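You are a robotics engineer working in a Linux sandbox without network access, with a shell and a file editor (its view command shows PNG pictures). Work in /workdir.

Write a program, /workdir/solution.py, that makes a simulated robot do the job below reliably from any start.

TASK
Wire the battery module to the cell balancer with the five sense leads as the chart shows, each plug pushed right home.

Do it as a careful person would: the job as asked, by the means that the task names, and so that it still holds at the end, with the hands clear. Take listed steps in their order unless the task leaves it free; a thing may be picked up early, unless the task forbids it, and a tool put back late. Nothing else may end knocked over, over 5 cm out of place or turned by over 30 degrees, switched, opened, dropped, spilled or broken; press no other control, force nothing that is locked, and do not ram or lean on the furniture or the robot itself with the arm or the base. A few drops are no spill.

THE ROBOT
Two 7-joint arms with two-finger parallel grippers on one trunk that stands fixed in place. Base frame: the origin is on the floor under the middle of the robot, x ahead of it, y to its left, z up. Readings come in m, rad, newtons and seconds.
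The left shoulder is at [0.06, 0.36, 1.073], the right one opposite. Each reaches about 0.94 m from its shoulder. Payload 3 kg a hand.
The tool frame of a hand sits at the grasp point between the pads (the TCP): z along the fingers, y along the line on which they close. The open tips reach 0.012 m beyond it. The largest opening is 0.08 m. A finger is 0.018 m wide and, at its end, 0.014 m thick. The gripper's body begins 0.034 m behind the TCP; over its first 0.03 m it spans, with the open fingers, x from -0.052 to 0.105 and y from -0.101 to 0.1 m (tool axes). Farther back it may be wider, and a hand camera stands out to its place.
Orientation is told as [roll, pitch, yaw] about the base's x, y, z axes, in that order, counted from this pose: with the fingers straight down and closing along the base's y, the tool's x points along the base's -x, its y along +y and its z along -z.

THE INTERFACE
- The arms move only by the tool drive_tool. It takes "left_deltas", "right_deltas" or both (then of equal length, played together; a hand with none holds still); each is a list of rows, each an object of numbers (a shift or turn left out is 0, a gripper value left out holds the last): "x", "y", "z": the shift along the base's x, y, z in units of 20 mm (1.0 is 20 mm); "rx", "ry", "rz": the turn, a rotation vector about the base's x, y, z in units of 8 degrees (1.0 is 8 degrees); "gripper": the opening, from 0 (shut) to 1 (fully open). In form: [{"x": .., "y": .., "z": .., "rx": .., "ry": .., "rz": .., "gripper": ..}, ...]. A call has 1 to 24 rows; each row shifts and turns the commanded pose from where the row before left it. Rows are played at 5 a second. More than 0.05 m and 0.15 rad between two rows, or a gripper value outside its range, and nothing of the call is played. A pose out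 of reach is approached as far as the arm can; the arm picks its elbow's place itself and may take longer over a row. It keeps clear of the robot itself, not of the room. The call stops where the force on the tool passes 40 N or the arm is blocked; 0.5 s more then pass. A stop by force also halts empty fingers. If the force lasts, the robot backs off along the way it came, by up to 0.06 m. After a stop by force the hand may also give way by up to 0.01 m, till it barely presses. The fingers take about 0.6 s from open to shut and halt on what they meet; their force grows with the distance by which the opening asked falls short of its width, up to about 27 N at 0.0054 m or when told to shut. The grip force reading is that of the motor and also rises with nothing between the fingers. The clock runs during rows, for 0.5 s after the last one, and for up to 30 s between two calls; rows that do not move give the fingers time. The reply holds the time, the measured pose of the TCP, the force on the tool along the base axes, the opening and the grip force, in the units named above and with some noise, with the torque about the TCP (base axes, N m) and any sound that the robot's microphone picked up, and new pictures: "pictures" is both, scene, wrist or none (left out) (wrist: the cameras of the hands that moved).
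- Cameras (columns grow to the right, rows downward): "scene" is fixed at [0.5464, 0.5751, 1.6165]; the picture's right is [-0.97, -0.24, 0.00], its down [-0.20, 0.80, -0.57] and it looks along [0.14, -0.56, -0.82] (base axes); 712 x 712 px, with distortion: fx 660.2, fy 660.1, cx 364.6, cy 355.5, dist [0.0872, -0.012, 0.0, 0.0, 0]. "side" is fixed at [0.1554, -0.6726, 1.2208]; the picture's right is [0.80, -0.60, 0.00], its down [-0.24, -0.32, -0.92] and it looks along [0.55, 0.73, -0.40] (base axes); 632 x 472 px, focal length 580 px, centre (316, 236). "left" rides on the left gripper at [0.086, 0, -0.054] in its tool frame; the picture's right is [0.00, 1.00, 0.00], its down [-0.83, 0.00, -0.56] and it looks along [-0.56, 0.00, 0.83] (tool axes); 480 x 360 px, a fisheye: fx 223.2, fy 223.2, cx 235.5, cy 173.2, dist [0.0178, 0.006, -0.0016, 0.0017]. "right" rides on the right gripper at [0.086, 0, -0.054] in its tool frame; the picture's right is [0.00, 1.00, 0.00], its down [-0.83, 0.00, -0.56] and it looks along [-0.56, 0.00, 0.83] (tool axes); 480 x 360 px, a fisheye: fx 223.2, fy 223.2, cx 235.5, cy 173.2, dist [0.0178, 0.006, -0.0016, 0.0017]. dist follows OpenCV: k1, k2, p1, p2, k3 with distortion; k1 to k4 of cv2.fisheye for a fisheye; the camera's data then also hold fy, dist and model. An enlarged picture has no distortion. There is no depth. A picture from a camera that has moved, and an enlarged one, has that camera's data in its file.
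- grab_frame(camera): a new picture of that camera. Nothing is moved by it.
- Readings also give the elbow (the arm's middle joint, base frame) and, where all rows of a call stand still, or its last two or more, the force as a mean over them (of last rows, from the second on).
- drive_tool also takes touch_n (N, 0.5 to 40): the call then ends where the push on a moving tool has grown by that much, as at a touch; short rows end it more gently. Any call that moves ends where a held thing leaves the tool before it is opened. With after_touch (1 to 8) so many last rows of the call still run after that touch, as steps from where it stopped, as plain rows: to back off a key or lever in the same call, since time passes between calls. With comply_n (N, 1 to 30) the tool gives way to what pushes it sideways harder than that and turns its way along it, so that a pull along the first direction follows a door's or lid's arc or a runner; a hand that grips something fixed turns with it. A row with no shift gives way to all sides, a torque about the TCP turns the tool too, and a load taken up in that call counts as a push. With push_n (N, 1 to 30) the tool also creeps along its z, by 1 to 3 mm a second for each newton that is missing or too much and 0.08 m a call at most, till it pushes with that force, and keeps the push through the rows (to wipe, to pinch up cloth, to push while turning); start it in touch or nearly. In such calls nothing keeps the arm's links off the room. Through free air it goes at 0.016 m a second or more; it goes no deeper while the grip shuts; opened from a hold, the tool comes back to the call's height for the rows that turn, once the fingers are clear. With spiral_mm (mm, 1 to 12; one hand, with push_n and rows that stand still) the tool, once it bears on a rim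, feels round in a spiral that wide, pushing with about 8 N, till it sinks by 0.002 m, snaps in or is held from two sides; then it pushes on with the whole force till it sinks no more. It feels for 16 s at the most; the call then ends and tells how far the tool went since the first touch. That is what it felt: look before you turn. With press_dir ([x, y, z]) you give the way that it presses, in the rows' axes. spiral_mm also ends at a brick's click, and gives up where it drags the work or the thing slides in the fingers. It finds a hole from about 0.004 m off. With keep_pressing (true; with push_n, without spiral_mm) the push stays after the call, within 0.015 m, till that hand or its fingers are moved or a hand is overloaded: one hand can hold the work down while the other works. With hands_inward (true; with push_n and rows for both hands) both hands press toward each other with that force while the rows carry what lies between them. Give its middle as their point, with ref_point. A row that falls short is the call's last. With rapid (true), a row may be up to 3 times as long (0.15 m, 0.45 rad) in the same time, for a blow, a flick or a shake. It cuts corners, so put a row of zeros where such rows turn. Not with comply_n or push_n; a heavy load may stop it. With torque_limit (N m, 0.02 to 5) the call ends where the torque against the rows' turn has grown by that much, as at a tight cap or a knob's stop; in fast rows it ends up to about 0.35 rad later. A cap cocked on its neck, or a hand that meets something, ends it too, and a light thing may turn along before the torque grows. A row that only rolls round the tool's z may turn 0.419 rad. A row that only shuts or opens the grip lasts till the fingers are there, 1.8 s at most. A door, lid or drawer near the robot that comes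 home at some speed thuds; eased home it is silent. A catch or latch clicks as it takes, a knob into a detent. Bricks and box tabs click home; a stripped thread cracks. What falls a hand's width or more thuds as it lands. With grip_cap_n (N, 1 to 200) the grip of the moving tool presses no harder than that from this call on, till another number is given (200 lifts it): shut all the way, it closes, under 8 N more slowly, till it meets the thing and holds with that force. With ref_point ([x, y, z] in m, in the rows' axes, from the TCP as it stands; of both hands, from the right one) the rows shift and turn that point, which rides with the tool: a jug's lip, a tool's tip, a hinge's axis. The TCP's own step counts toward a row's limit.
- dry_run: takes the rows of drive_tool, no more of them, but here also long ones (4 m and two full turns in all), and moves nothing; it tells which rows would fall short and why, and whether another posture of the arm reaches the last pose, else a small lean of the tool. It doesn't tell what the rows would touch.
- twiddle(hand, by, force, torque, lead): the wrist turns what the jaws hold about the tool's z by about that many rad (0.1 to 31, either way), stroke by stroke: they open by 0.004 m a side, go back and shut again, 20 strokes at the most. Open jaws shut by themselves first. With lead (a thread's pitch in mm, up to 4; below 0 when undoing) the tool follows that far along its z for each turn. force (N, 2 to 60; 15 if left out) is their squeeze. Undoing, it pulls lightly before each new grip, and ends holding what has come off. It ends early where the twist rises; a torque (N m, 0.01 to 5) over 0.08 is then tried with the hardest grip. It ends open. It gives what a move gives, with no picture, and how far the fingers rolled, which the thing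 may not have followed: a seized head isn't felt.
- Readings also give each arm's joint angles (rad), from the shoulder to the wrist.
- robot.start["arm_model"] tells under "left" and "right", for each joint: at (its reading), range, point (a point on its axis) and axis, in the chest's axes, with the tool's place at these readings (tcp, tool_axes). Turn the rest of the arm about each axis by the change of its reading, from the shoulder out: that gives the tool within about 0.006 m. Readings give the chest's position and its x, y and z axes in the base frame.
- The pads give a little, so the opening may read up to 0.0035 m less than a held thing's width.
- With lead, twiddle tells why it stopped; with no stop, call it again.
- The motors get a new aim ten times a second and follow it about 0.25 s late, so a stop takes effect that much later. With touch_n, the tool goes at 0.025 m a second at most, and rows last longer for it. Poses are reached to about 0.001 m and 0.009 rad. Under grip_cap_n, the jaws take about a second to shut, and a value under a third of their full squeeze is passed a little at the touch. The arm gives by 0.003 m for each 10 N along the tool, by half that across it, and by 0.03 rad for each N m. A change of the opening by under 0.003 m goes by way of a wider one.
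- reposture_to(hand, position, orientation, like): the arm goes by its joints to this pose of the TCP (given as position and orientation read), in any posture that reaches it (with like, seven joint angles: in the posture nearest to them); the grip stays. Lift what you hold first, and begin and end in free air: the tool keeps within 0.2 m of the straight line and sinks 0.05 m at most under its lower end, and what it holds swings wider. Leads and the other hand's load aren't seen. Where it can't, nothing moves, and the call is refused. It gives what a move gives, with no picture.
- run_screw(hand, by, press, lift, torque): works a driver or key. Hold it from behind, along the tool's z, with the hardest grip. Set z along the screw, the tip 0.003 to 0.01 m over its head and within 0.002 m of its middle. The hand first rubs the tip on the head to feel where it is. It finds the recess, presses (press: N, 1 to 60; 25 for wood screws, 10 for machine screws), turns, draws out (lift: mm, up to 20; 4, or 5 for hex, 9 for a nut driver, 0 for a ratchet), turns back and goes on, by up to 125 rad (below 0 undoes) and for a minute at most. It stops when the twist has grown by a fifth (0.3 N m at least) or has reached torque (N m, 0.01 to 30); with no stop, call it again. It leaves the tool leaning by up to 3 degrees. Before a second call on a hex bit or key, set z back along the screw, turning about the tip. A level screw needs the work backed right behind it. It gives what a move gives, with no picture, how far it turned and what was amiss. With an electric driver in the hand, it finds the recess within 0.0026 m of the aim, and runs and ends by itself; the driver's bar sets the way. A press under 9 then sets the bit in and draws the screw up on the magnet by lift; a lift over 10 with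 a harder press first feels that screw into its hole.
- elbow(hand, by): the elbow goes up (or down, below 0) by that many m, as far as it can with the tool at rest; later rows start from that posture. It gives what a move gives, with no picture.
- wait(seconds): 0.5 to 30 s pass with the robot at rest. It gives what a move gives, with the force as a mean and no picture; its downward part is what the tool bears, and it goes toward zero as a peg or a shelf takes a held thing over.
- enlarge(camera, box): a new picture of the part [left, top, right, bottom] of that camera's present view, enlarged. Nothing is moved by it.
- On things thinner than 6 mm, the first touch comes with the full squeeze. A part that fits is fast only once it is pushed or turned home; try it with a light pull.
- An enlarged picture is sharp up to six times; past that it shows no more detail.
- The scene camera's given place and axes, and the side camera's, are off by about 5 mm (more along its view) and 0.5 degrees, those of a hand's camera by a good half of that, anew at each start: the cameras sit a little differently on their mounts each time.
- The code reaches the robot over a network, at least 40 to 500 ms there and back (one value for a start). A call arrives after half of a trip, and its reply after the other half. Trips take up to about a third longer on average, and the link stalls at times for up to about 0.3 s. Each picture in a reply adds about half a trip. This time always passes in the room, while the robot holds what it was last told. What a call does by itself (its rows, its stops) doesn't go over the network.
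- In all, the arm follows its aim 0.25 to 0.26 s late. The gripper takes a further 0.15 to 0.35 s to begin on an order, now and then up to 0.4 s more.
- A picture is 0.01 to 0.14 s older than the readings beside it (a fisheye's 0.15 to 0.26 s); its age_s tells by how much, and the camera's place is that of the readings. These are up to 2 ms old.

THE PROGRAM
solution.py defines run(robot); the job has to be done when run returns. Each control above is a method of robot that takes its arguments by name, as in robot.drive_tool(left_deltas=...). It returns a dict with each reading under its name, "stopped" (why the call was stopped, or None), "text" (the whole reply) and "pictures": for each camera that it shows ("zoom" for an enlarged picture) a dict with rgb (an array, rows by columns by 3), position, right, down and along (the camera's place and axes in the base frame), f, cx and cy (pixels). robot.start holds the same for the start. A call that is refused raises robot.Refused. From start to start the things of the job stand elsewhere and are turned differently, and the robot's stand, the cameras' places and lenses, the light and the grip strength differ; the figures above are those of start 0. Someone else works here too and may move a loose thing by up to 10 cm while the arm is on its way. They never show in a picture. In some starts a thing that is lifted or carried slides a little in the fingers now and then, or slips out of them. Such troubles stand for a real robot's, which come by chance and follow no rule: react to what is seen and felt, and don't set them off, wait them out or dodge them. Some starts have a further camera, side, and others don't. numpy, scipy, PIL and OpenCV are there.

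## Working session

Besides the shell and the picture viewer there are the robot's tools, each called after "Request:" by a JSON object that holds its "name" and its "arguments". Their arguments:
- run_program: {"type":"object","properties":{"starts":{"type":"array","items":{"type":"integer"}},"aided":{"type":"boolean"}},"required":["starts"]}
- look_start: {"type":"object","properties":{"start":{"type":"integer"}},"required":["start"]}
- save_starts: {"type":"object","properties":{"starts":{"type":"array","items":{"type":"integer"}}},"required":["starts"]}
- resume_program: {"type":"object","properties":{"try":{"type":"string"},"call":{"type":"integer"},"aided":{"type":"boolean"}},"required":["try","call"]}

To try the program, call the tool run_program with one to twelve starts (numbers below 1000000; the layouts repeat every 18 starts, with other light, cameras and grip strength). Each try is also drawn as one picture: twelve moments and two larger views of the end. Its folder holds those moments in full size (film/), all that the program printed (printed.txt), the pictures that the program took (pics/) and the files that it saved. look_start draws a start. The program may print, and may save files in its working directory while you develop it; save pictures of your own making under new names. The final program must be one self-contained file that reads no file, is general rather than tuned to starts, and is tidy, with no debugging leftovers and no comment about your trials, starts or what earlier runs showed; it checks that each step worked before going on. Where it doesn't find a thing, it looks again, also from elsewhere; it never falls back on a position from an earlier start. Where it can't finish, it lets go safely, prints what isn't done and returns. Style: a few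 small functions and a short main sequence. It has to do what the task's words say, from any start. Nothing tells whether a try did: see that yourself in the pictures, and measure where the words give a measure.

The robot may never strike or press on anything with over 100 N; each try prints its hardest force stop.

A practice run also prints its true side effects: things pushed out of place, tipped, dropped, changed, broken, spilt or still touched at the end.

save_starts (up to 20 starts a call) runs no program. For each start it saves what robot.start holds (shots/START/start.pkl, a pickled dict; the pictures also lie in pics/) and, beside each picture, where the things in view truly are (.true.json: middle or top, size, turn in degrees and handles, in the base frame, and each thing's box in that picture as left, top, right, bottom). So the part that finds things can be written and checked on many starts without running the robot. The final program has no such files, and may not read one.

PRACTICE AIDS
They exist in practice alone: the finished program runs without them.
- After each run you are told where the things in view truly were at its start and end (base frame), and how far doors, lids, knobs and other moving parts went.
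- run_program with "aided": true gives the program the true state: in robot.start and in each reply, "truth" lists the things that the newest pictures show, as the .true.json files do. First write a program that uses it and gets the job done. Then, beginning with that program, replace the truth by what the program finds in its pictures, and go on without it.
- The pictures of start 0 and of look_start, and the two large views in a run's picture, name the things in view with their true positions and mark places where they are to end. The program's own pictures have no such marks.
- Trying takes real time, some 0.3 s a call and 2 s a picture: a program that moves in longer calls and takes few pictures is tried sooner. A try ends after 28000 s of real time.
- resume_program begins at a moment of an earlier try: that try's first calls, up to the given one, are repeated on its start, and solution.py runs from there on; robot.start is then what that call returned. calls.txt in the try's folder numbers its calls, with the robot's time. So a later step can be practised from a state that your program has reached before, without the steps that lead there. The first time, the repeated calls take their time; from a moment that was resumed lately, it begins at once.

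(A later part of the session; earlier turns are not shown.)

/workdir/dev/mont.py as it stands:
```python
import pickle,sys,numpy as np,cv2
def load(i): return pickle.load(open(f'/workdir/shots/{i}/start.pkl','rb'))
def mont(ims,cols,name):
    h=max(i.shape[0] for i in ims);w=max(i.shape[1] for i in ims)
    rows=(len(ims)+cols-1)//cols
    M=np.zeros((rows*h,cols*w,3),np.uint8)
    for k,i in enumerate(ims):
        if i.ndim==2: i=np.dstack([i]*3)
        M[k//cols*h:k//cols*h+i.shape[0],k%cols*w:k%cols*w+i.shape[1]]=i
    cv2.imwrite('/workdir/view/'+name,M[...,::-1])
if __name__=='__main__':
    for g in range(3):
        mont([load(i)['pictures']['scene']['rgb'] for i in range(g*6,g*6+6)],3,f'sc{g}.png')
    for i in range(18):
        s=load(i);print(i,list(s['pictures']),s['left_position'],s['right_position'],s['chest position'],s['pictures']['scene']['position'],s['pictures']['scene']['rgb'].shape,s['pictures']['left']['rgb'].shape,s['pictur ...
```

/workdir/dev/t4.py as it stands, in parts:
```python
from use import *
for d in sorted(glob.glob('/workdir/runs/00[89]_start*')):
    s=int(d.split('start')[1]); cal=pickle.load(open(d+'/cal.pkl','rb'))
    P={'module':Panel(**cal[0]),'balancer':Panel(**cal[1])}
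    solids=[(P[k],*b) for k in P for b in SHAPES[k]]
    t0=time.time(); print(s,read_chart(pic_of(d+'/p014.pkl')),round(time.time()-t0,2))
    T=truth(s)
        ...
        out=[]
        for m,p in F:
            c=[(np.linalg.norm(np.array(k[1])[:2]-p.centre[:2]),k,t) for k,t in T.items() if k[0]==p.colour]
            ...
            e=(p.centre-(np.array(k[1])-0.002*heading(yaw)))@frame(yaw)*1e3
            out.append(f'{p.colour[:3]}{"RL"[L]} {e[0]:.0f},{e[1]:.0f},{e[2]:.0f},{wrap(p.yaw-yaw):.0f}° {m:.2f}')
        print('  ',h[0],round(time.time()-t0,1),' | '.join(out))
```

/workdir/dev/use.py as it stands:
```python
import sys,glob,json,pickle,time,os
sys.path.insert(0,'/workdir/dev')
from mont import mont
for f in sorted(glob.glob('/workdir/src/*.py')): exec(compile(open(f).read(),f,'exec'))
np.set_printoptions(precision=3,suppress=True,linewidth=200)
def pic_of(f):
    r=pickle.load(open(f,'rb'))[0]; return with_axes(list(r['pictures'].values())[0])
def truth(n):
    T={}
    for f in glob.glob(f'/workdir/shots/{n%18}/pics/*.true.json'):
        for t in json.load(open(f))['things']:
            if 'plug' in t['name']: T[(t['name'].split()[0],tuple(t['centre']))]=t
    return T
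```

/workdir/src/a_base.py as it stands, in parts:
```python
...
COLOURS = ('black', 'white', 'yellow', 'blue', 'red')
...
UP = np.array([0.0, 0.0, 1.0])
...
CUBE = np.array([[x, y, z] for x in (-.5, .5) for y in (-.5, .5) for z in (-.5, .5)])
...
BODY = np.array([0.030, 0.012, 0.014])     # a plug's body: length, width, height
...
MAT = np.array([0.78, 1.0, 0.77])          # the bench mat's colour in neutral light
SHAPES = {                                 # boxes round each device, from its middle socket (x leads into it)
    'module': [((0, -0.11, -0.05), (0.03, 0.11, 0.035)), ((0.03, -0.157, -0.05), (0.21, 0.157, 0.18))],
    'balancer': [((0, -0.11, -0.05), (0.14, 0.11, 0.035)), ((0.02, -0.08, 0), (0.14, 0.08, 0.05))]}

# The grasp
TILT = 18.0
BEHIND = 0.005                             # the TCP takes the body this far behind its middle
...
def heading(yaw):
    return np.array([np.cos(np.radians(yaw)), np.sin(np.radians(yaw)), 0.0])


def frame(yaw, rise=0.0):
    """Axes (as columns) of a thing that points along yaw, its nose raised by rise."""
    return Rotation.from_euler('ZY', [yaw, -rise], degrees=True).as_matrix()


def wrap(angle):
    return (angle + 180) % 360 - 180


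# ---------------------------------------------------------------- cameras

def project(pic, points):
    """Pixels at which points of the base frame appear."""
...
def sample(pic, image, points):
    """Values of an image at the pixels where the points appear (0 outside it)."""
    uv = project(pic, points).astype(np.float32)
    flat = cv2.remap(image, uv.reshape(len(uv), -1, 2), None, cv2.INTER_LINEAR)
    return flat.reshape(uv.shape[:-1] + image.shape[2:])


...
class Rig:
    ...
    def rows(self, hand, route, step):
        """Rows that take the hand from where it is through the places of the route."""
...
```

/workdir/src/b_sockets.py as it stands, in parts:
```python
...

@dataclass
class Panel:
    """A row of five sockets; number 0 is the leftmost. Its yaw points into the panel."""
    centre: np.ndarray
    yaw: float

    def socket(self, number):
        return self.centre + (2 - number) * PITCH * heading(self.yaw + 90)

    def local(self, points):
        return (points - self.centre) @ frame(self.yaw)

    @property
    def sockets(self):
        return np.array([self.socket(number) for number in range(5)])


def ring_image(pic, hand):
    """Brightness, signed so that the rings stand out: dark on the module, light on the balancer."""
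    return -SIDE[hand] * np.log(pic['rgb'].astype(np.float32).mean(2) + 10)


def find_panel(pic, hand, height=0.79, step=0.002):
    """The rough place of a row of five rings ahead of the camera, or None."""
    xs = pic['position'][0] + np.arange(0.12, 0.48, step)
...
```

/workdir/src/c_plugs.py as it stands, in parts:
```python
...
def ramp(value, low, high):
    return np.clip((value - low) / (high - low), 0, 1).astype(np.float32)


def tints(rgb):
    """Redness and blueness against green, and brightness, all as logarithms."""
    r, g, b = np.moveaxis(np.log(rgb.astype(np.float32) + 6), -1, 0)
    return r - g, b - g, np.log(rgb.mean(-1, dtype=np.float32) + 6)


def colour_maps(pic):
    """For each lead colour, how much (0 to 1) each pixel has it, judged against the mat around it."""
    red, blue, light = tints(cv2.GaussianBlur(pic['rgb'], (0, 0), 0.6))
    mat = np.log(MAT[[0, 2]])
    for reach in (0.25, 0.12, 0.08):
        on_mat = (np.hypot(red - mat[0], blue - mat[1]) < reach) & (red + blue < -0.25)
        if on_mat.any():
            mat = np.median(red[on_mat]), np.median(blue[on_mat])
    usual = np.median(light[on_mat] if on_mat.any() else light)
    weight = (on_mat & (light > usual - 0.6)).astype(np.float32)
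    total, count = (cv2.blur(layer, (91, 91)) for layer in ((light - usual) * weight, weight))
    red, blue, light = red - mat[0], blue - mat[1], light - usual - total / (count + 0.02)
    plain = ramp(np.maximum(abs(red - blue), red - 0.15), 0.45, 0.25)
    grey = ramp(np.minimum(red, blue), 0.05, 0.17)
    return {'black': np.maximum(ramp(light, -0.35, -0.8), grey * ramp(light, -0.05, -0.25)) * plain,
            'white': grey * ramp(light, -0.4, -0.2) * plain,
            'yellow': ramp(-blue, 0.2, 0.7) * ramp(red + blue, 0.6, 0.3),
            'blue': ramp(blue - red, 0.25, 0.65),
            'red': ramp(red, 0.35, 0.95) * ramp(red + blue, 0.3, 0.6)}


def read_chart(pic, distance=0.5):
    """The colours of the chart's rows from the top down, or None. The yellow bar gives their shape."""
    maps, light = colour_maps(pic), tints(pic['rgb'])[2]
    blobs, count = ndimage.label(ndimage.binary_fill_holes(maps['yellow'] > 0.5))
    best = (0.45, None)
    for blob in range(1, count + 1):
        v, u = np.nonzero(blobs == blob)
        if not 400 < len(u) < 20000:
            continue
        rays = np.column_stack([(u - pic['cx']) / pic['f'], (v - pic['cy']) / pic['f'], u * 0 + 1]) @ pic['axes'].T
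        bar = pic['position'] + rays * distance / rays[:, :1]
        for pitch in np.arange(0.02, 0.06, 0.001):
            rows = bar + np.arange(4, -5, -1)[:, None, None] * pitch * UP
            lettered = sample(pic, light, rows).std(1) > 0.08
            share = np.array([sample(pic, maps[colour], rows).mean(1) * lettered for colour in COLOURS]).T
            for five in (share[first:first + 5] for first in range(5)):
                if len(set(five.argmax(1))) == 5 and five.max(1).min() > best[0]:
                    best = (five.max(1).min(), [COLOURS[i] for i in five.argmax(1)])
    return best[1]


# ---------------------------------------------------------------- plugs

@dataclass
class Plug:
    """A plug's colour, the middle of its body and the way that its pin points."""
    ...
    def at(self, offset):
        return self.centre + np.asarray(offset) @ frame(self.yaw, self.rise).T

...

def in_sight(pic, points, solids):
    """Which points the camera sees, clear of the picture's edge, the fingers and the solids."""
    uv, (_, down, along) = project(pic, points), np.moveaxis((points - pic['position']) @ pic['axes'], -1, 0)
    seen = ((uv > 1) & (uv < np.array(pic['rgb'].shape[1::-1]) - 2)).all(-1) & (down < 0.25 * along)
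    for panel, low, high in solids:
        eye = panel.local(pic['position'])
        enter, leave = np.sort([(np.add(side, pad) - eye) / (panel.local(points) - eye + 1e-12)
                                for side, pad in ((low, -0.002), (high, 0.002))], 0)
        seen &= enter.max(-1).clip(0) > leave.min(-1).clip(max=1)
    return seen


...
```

```bash
cd /workdir; python3 - <<'E'
s=open('/workdir/src/a_base.py').read()
s=s.replace('''    return Rotation.from_euler('ZY', [yaw, -rise], degrees=True).as_matrix()
''','''    (c, s, _), (level, up, _) = heading(yaw), heading(rise)
    return np.array([[c * level, -s, -c * up], [s * level, c, -s * up], [up, 0, level]])
''')
s=s[:s.index('SHAPES = {')]+'''SHAPES = {                                 # boxes round each device, from its middle socket (x leads into it)
    'module': [((0, -0.11, -0.05), (0.03, 0.11, 0.035)), ((0.03, -0.157, -0.05), (0.21, 0.157, 0.18)),
               ((0.02, -0.16, -0.05), (0.21, 0.16, -0.04)), ((0.09, -0.19, -0.05), (0.15, 0.19, -0.045))],
    'balancer': [((0, -0.11, -0.05), (0.14, 0.11, 0.035)), ((0.02, -0.08, 0), (0.14, 0.08, 0.05)),
                 ((0.04, -0.135, -0.05), (0.1, 0.135, -0.045))]}
'''+s[s.index('\n# The grasp'):]
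s=s.replace('''

# ---------------------------------------------------------------- cameras''','''

@dataclass
class Solid:
    """An upright box between two corners, which are given from an origin and along a yaw."""
    origin: np.ndarray
    yaw: float
    low: tuple
    high: tuple

    def local(self, points):
        return (points - self.origin) @ frame(self.yaw)

    def distance(self, points):
        beyond = np.maximum(self.low - self.local(points), self.local(points) - self.high)
        return np.linalg.norm(beyond.clip(0), axis=-1) + beyond.max(-1).clip(max=0)

    def hides(self, eye, points, pad=0.003):
        eye, rays = self.local(eye), self.local(points) - self.local(eye) + 1e-12
        near, far = (np.subtract(self.low, pad) - eye) / rays, (np.add(self.high, pad) - eye) / rays
        return np.minimum(near, far).max(-1).clip(0) < np.maximum(near, far).min(-1).clip(max=1)


# ---------------------------------------------------------------- cameras''')
open('/workdir/src/a_base.py','w').write(s)
s=open('/workdir/src/b_sockets.py').read()
s=s.replace('''    def local(self, points):
        return (points - self.centre) @ frame(self.yaw)

''','')
open('/workdir/src/b_sockets.py','w').write(s)
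s=open('/workdir/src/c_plugs.py').read()
s=s.replace("""            'red': ramp(red, 0.35, 0.95) * ramp(red + blue, 0.3, 0.6)}""","""            'red': ramp(red, 0.35, 0.95) * ramp(red + blue, 0.3, 0.6),
            'mat': ramp(np.hypot(red, blue), 0.18, 0.1)}""")
s=s.replace('''            share = np.array([sample(pic, maps[colour], rows).mean(1) * lettered for colour in COLOURS]).T
''','''            middle = rows[:, abs(bar[:, 2] - np.polyval(np.polyfit(bar[:, 1], bar[:, 2], 1), bar[:, 1])) < 0.002]
            on_paper = np.minimum(*(sample(pic, maps['white'], middle + way * pitch * UP).mean(1) for way in (-.5, .5)))
            share = np.array([sample(pic, maps[colour], rows).mean(1) * lettered * on_paper for colour in COLOURS]).T
''')
s=s[:s.index('def in_sight')]+'''def in_sight(pic, points, solids=()):
    """Which points the camera sees, clear of the picture's edge, the fingers and the solids."""
    uv, (_, down, along) = project(pic, points), np.moveaxis((points - pic['position']) @ pic['axes'], -1, 0)
    seen = ((uv > 1) & (uv < np.array(pic['rgb'].shape[1::-1]) - 2)).all(-1) & (down < 0.25 * along)
    for solid in solids:
        seen &= ~solid.hides(pic['position'], points)
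    return seen


def fit_plug(pic, image, trust, plug, spread):
    """The plug moved, within a spread (along, across, up, yaw, rise), till its outline fits the image.

    trust tells for points how far the image counts there. Also gives the mismatch that is left.
    """
    def moved(v):
        v = v[:5] * spread
        return Plug(plug.colour, plug.at(v[:3]), wrap(plug.yaw + v[3]), plug.rise + v[4])

    def outside(candidate, spots):
        distances = []
        for corners in candidate.parts:
            seen = (corners - pic['position']) @ view
            seen = seen[:, 1:] * depth / seen[:, :1]
            hull = seen[cv2.convexHull(seen.astype(np.float32), returnPoints=False).ravel()]
            normals = (np.roll(hull, -1, 0) - hull) @ [[0, -1], [1, 0]]
            normals /= np.linalg.norm(normals, axis=1, keepdims=True) + 1e-12
            distances.append((normals @ spots.T - (hull * normals).sum(1)[:, None]).max(0))
        return np.minimum(*distances)

    def misses(v):
        drawn = 0.5 - 0.5 * np.tanh((outside(moved(v), grid[near]) - v[5] * 0.0002) / blur)
        return np.r_[(drawn - shown[near]) * weight[near], v]

    ray = plug.centre - pic['position']
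    depth = np.linalg.norm(ray)
    view = frame(np.degrees(np.arctan2(ray[1], ray[0])), np.degrees(np.arcsin(ray[2] / depth)))
    grid = np.mgrid[-40:41, -40:41].reshape(2, -1).T * 0.0008
    points = plug.centre + grid @ view[:, 1:].T
    shown, weight = sample(pic, image, points), trust(points)
    blur, v = max(0.0007, 1.2 * depth / pic['f']), np.zeros(6)
    for band in (0.008, 0.004):
        near = outside(moved(v), grid) < band
        fit = optimize.least_squares(misses, v, method='lm', max_nfev=50)
        v = fit.x
    return moved(v), np.sqrt((np.sum(fit.fun[:-6] ** 2) + 5) / (np.sum(weight[near] ** 2) + 5))


def tail(pic, image, plug):
    """How plainly a sleeve and a lead leave the plug's rear (0 to 2)."""
    sleeve = plug.at(np.outer(np.linspace(-0.019, -0.026, 8), [1, 0, 0]))
    fan = sleeve[-1] + np.array([np.outer(np.linspace(0.004, 0.024, 12), -heading(plug.yaw + turn) - 0.1 * UP)
                                 for turn in range(-48, 49, 6)])
    return sample(pic, image, sleeve).mean() + sample(pic, image, fan).mean(1).max()


def patches_like_plugs(footprint, step):
    """Cells of a view from above where a body-sized patch stands alone, each with its direction."""
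    cells, scores = np.mgrid[-10:11, -10:11] * step, []
    for yaw in range(0, 180, 15):
        along, across = abs(np.tensordot(frame(yaw)[:2, :2].T, cells, 1))
        body, sides = (along < 0.013) & (across < 0.0045), (along < 0.013) & (abs(across - 0.012) < 0.002)
        scores.append(cv2.filter2D(footprint, -1, body / body.sum() - 1.2 * sides / sides.sum()))
    score, best = np.max(scores, 0), np.argmax(scores, 0)
    peaks = np.argwhere((score > 0.45) & (score == ndimage.maximum_filter(score, 13))).tolist()
    return [(i, j, 15 * best[i, j]) for i, j in sorted(peaks, key=lambda peak: -score[tuple(peak)])[:4]]


def find_plugs(pic, middle, size, solids, colours=COLOURS, step=0.002):
    """The plugs that lie on a patch of the bench."""
    def trust(points):
        return in_sight(pic, points, solids) * (1 - sample(pic, others, points))

    xs, ys = (np.arange(-half, half, step) for half in np.divide(size, 2))
    grid = middle + np.stack(np.meshgrid(xs, ys, [0.0], indexing='ij'), -1)[:, :, 0]
    maps, found = pic.setdefault('maps', colour_maps(pic)), []
    mat = ndimage.binary_opening(sample(pic, maps['mat'], grid) > 0.7, iterations=3)
    if not mat.any():
        return found
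    bench = cv2.fillConvexPoly(np.zeros(mat.shape, np.uint8), cv2.convexHull(np.argwhere(mat.T)), 1)
    seen = bench * in_sight(pic, grid + 0.007 * UP, solids)
    for colour in colours:
        image, others = maps[colour], np.max([maps[c] for c in COLOURS[2:] if c != colour], 0)
        footprint = np.minimum(*(sample(pic, image, grid + z * UP) for z in (0.002, 0.013))) * seen
        for i, j, yaw in patches_like_plugs(footprint, step):
            plug = Plug(colour, grid[i, j] + BODY[2] / 2 * UP, yaw)
            for _ in range(2):
                ways = [Plug(colour, plug.centre, plug.yaw + turn) for turn in (0, 180)]
                tails = [tail(pic, image, way) for way in ways]
                plug, mismatch = fit_plug(pic, image, trust, ways[np.argmax(tails)], [0.005, 0.005, 0.0003, 15, 1])
            shade = np.median(sample(pic, maps['white'] - maps['black'], plug.at(CUBE * BODY * 0.4)))
            found.append((plug, mismatch, max(tails), min(tails), shade))
    return found
'''
open('/workdir/src/c_plugs.py','w').write(s)
s=open('/workdir/dev/t4.py').read()
s=s.replace('(P[k],*b)','Solid(P[k].centre,P[k].yaw,*b)').replace('for m,p in F','for p,m,t1,t2,sh in F').replace("{m:.2f}","{m:.2f} t{t1:.1f}/{t2:.1f}").replace("{e[0]:.0f},{e[1]:.0f},{e[2]:.0f},","{e[0]:.0f},{e[1]:.0f},")
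open('/workdir/dev/t4.py','w').write(s)
E
cd dev; python3 t4.py
```

```text
27 None 0.31
   l 2.1 blaL -2,2,-1° 0.16 t1.8/0.1 | whiL -0,-0,-1° 0.18 t1.9/0.4 | yelL -2,2,-1° 0.13 t1.3/0.0 | bluL -2,-0,-2° 0.16 t2.0/0.0 | redL -2,0,-0° 0.14 t1.5/0.0
   r 2.2 blaR 1,1,1° 0.14 t1.9/0.2 | whiR -1,2,1° 0.20 t2.0/0.9 | yelR -1,2,-1° 0.13 t1.6/0.0 | bluR -1,2,1° 0.15 t2.0/0.1 | redR -1,1,3° 0.15 t1.6/0.0
28 None 0.46
   l 1.5 blaL -2,1,-1° 0.17 t1.8/0.3 | whiL -0,-2,-1° 0.19 t2.0/0.4 | yelL -1,-1,-4° 0.14 t1.3/0.0 | bluL -1,-1,-0° 0.17 t2.0/0.0 | redL 0,-2,0° 0.14 t1.4/0.0
   r 1.3 blaR -1,-1,1° 0.16 t2.0/0.1 | whiR -2,1,0° 0.18 t2.0/1.0 | yelR -1,-0,0° 0.15 t1.5/0.0 | bluR -1,-0,1° 0.16 t2.0/0.0 | redR -1,-1,2° 0.16 t1.9/0.1
29 None 0.43
   l 2.0 blaL -2,5,-0° 0.17 t1.9/0.4 | whiL 0,1,-0° 0.18 t2.0/0.6 | yelL -0,1,-1° 0.13 t1.3/0.0 | bluL -3,-1,-0° 0.16 t2.0/0.0 | FALSE blue [0.559 0.145 0.746] 0.37 t2.0/1.7 | redL -1,2,-1° 0.15 t1.6/0.0
   r 4.1 blaR 1,-0,3° 0.19 t2.0/0.0 | FALSE black [ 0.774 -0.01   0.747] 0.29 t2.0/1.6 | FALSE black [ 0.772 -0.055  0.747] 0.26 t2.0/1.8 | FALSE black [ 0.772 -0.095  0.747] 0.33 t1.9/1.8 | whiR -1,0,1° 0.18 t2.0/1.0 | yelR -1,0,4° 0.14 t1.5/0.0 | bluR -2,-1,1° 0.16 t2.0/0.2 | redR -1,-1,1° 0.17 t1.9/0.0
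30 None 0.48
   l 1.3 blaL -0,2,-2° 0.18 t2.0/0.2 | whiL 1,1,-1° 0.20 t2.0/1.0 | yelL 1,1,-2° 0.14 t1.6/0.0 | bluL 1,1,-0° 0.17 t2.0/0.0 | redL 0,0,-0° 0.16 t2.0/0.0
   r 1.6 blaR 0,-0,1° 0.16 t1.9/0.1 | whiR -0,2,1° 0.18 t2.0/0.9 | yelR 0,3,3° 0.14 t1.2/0.0 | bluR -2,1,0° 0.16 t2.0/0.1 | redR 1,2,3° 0.15 t1.4/0.0
31 None 0.32
   l 1.0 blaL -2,2,-0° 0.16 t1.9/0.1 | whiL 0,0,-2° 0.17 t2.0/0.5 | yelL -2,2,-3° 0.14 t1.3/0.0 | bluL -1,1,1° 0.19 t1.7/0.0 | redL -1,1,-2° 0.15 t1.7/0.0
   r 1.0 blaR 1,1,-0° 0.15 t1.9/0.0 | whiR -1,2,1° 0.20 t2.0/1.0 | yelR 0,5,7° 0.16 t1.2/0.0 | bluR 1,1,2° 0.15 t1.7/0.1 | redR 1,1,0° 0.15 t1.5/0.0
32 ['black', 'white', 'yellow', 'blue', 'red'] 0.2
   l 1.0 blaL -1,1,-1° 0.15 t1.6/0.1 | whiL 0,-0,-1° 0.17 t2.0/0.8 | yelL -0,1,-2° 0.14 t1.5/0.0 | bluL -0,1,0° 0.16 t2.0/0.0 | redL -0,-0,-3° 0.16 t1.8/0.0
   r 1.0 blaR -1,-3,1° 0.16 t1.9/0.0 | whiR -2,-1,1° 0.19 t2.0/0.9 | yelR -2,0,3° 0.14 t1.4/0.0 | bluR -3,-1,1° 0.17 t2.0/0.0 | redR -2,-1,2° 0.15 t1.8/0.0
33 None 0.2
   l 2.4 blaL -4,2,-1° 0.16 t1.6/0.1 | FALSE black [0.77  0.374 0.747] 0.35 t1.5/1.2 | FALSE black [0.765 0.321 0.747] 0.37 t1.4/1.3 | whiL 1,0,-1° 0.19 t2.0/1.0 | yelL -2,1,-0° 0.14 t1.4/0.0 | bluL -2,0,-1° 0.17 t2.0/0.0 | redL -2,0,-2° 0.15 t1.5/0.0
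   r 1.6 blaR 1,-2,1° 0.15 t1.6/0.0 | whiR 0,-2,1° 0.18 t2.0/0.9 | yelR 1,-2,2° 0.13 t1.5/0.0 | bluR 1,-2,0° 0.16 t1.9/0.0 | redR 1,-3,2° 0.15 t1.6/0.0
34 None 0.17
   l 1.0 blaL 1,3,2° 0.20 t1.8/0.3 | FALSE black [ 0.828 -0.014  0.748] 0.38 t2.0/1.6 | whiL 0,1,-1° 0.18 t2.0/0.4 | yelL -0,1,-3° 0.13 t1.3/0.0 | bluL -0,2,-1° 0.16 t2.0/0.0 | redL -0,1,0° 0.15 t1.6/0.0
   r 1.0 blaR 1,0,1° 0.15 t1.7/0.2 | whiR 1,2,1° 0.19 t2.0/0.9 | FALSE white [0.57  0.046 0.747] 0.36 t2.0/1.8 | yelR 2,1,2° 0.14 t1.3/0.0 | bluR -0,1,0° 0.17 t2.0/0.0 | redR 1,1,2° 0.16 t1.5/0.0
35 None 0.16
   l 1.0 blaL -2,1,-0° 0.17 t1.9/0.1 | whiL -1,-1,-2° 0.18 t2.0/0.3 | yelL -2,0,-2° 0.14 t1.3/0.0 | bluL -2,1,-3° 0.20 t0.6/0.0 | redL -4,-1,2° 0.19 t1.9/0.0
   r 1.6 blaR 1,-3,1° 0.16 t2.0/0.2 | FALSE black [0.769 0.003 0.747] 0.25 t1.8/1.7 | whiR -1,-1,1° 0.18 t2.0/0.9 | yelR 1,-2,0° 0.14 t1.3/0.0 | bluR 1,-2,2° 0.17 t2.0/0.1 | redR 0,-2,2° 0.16 t1.5/0.1
36 None 0.25
   l 1.0 blaL -1,2,-1° 0.17 t1.9/0.3 | whiL -1,0,0° 0.18 t2.0/0.9 | yelL -1,1,-2° 0.13 t1.5/0.0 | bluL -2,-0,-1° 0.19 t2.0/0.0 | redL -1,0,0° 0.16 t1.8/0.0
   r 2.3 blaR 2,5,2° 0.22 t1.7/0.0 | whiR -1,2,1° 0.18 t2.0/0.9 | yelR -0,2,0° 0.15 t1.4/0.0 | bluR -1,0,1° 0.17 t2.0/0.3 | redR -1,1,1° 0.16 t2.0/0.0
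37 None 0.63
   l 1.5 blaL -5,0,-1° 0.15 t1.7/0.2 | whiL 1,-2,-2° 0.16 t2.0/0.2 | yelL -3,1,-2° 0.15 t1.5/0.0 | bluL -0,0,-1° 0.17 t2.0/0.0 | redL -3,2,0° 0.15 t1.6/0.0
   r 1.3 blaR -1,-4,0° 0.14 t1.6/0.0 | whiR -3,-2,2° 0.19 t2.0/1.0 | yelR -3,-1,4° 0.14 t1.1/0.0 | bluR -2,-2,0° 0.17 t2.0/0.0 | redR -3,-2,3° 0.15 t1.5/0.2
38 None 0.38
   l 1.2 blaL -3,1,-0° 0.16 t1.9/0.2 | whiL -0,-1,-1° 0.18 t2.0/0.2 | yelL -2,0,-2° 0.13 t1.5/0.1 | bluL -1,-0,-1° 0.17 t2.0/0.0 | redL -2,0,-3° 0.15 t1.6/0.0
   r 1.8 blaR 3,1,2° 0.16 t1.9/0.0 | whiR -3,3,-0° 0.22 t2.0/1.1 | yelR 1,2,2° 0.13 t1.4/0.0 | bluR 1,2,1° 0.16 t2.0/0.0 | redR 3,2,2° 0.16 t1.8/0.0
39 ['black', 'white', 'yellow', 'blue', 'red'] 0.42
   l 1.7 blaL -1,2,-0° 0.17 t1.9/0.4 | whiL -1,0,-1° 0.18 t2.0/0.7 | yelL -1,1,-0° 0.13 t1.5/0.0 | bluL -1,1,-0° 0.15 t2.0/0.0 | redL -1,1,-1° 0.15 t1.7/0.0
   r 1.5 blaR 2,-1,1° 0.20 t1.8/0.4 | whiR -0,3,2° 0.21 t2.0/1.0 | yelR 1,2,3° 0.14 t1.5/0.0 | bluR 0,2,1° 0.16 t2.0/0.0 | redR -0,2,1° 0.16 t2.0/0.2
```

```bash
cd /workdir; python3 - <<'E'
s=open('/workdir/src/c_plugs.py').read()
a=s.index('def read_chart'); b=s.index('# ---------------------------------------------------------------- plugs')
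s=s[:a]+'''def read_chart(pic, distance=0.5):
    """The colours of the chart's rows from the top down, or None. The yellow bar gives their shape."""
    maps, light = colour_maps(pic), tints(pic['rgb'])[2]
    blobs, count = ndimage.label(ndimage.binary_fill_holes(maps['yellow'] > 0.5))
    best = (0.4, None)
    for blob in range(1, count + 1):
        v, u = np.nonzero(blobs == blob)
        if not 400 < len(u) < 20000:
            continue
        rays = np.column_stack([(u - pic['cx']) / pic['f'], (v - pic['cy']) / pic['f'], u * 0 + 1]) @ pic['axes'].T
        bar = pic['position'] + rays * distance / rays[:, :1]
        midline = abs(bar[:, 2] - np.polyval(np.polyfit(bar[:, 1], bar[:, 2], 1), bar[:, 1])) < 0.002
        for pitch in np.arange(0.02, 0.06, 0.001):
            rows = bar + np.arange(4, -5, -1)[:, None, None] * pitch * UP
            paper = np.median(sample(pic, light, rows[:, midline] - pitch / 2 * UP), 1) - np.median(light[v, u])
            printed = ramp(paper, 0.05, 0.2) * (sample(pic, light, rows).std(1) > 0.08)
            share = np.array([sample(pic, maps[colour], rows).mean(1) * printed for colour in COLOURS]).T
            for five in (share[first:first + 5] for first in range(5)):
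                if len(set(five.argmax(1))) == 5 and five.max(1).min() > best[0]:
                    best = (five.max(1).min(), [COLOURS[i] for i in five.argmax(1)])
    return best[1]


'''+s[b:]
a=s.index("            shade = np.median")
s=s[:a]+'''            if mismatch < 0.27 and min(tails) < min(1.4, max(tails) - 0.3):
                found.append((mismatch, plug))
    return [plug for _, plug in sorted(found, key=lambda pair: pair[0])]
'''
open('/workdir/src/c_plugs.py','w').write(s)
E
cat > dev/t5.py <<'E'
from use import *
import inspect
src=open('/workdir/src/c_plugs.py').read(); exec(src[src.index('def read_chart'):src.index('# ---------------------------------------------------------------- plugs')].replace('return best[1]','return best'))
for d in sorted(glob.glob('/workdir/runs/00[89]_start*')): print(d[-7:],read_chart(pic_of(d+'/p014.pkl')))
E
cd dev; python3 t5.py
```

```text
start27 (0.4, None)
start28 (0.4, None)
start29 (np.float32(0.46557814), ['black', 'white', 'yellow', 'blue', 'red'])
start30 (0.4, None)
start31 (np.float32(0.645765), ['black', 'white', 'yellow', 'blue', 'red'])
start32 (np.float32(0.66837716), ['black', 'white', 'yellow', 'blue', 'red'])
start33 (np.float32(0.62281126), ['black', 'white', 'yellow', 'blue', 'red'])
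start34 (np.float32(0.59667426), ['black', 'white', 'yellow', 'blue', 'red'])
start35 (np.float32(0.6771686), ['black', 'white', 'yellow', 'blue', 'red'])
start36 (0.4, None)
start37 (np.float32(0.57661176), ['black', 'white', 'yellow', 'blue', 'red'])
start38 (np.float32(0.49913746), ['black', 'white', 'yellow', 'blue', 'red'])
start39 (np.float32(0.6793258), ['black', 'white', 'yellow', 'blue', 'red'])
```

```bash
cd /workdir; python3 - <<'E'
s=open('/workdir/src/c_plugs.py').read()
a=s.index('def read_chart'); b=s.index('# ---------------------------------------------------------------- plugs')
s=s[:a]+'''def read_chart(pic, distance=0.5):
    """The colours of the chart's rows from the top down, or None. The yellow bar gives their shape."""
    maps, best = colour_maps(pic), (0.4, None)
    plain = 1 - np.max([maps[colour] for colour in COLOURS[2:]], 0)
    blobs, count = ndimage.label(ndimage.binary_fill_holes(maps['yellow'] > 0.5))
    for blob in range(1, count + 1):
        v, u = np.nonzero(blobs == blob)
        if not 400 < len(u) < 20000:
            continue
        light = tints(pic['rgb'])[2]
        light -= np.median(light[v, u])
        maps.update(black=ramp(light, -0.4, -0.7) * plain, white=ramp(light, 0.05, 0.2) * plain)
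        rays = np.column_stack([(u - pic['cx']) / pic['f'], (v - pic['cy']) / pic['f'], u * 0 + 1]) @ pic['axes'].T
        bar = pic['position'] + rays * distance / rays[:, :1]
        midline = abs(bar[:, 2] - np.polyval(np.polyfit(bar[:, 1], bar[:, 2], 1), bar[:, 1])) < 0.002
        for pitch in np.arange(0.02, 0.06, 0.001):
            rows = bar + np.arange(4, -5, -1)[:, None, None] * pitch * UP
            on_paper = ramp(np.median(sample(pic, light, rows[:, midline] - pitch / 2 * UP), 1), 0.05, 0.2)
            lettered = sample(pic, light, rows).std(1) > 0.08
            share = np.array([sample(pic, maps[colour], rows).mean(1) * on_paper * lettered for colour in COLOURS]).T
            for five in (share[first:first + 5] for first in range(5)):
                if len(set(five.argmax(1))) == 5 and five.max(1).min() > best[0]:
                    best = (five.max(1).min(), [COLOURS[i] for i in five.argmax(1)])
    return best[1]


'''+s[b:]
open('/workdir/src/c_plugs.py','w').write(s)
E
cd dev; python3 t5.py
```

```text
start27 (np.float32(0.5200409), ['black', 'white', 'yellow', 'blue', 'red'])
start28 (np.float32(0.56823367), ['black', 'white', 'yellow', 'blue', 'red'])
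start29 (np.float32(0.62319934), ['black', 'white', 'yellow', 'blue', 'red'])
start30 (np.float32(0.41520983), ['black', 'white', 'yellow', 'blue', 'red'])
start31 (np.float32(0.62580156), ['black', 'white', 'yellow', 'blue', 'red'])
start32 (np.float32(0.6258966), ['black', 'white', 'yellow', 'blue', 'red'])
start33 (np.float32(0.58975106), ['black', 'white', 'yellow', 'blue', 'red'])
start34 (np.float32(0.55482155), ['black', 'white', 'yellow', 'blue', 'red'])
start35 (np.float32(0.6238443), ['black', 'white', 'yellow', 'blue', 'red'])
start36 (0.4, None)
start37 (np.float32(0.52023935), ['black', 'white', 'yellow', 'blue', 'red'])
start38 (np.float32(0.49913853), ['black', 'white', 'yellow', 'blue', 'red'])
start39 (np.float32(0.6047398), ['black', 'white', 'yellow', 'blue', 'red'])
```

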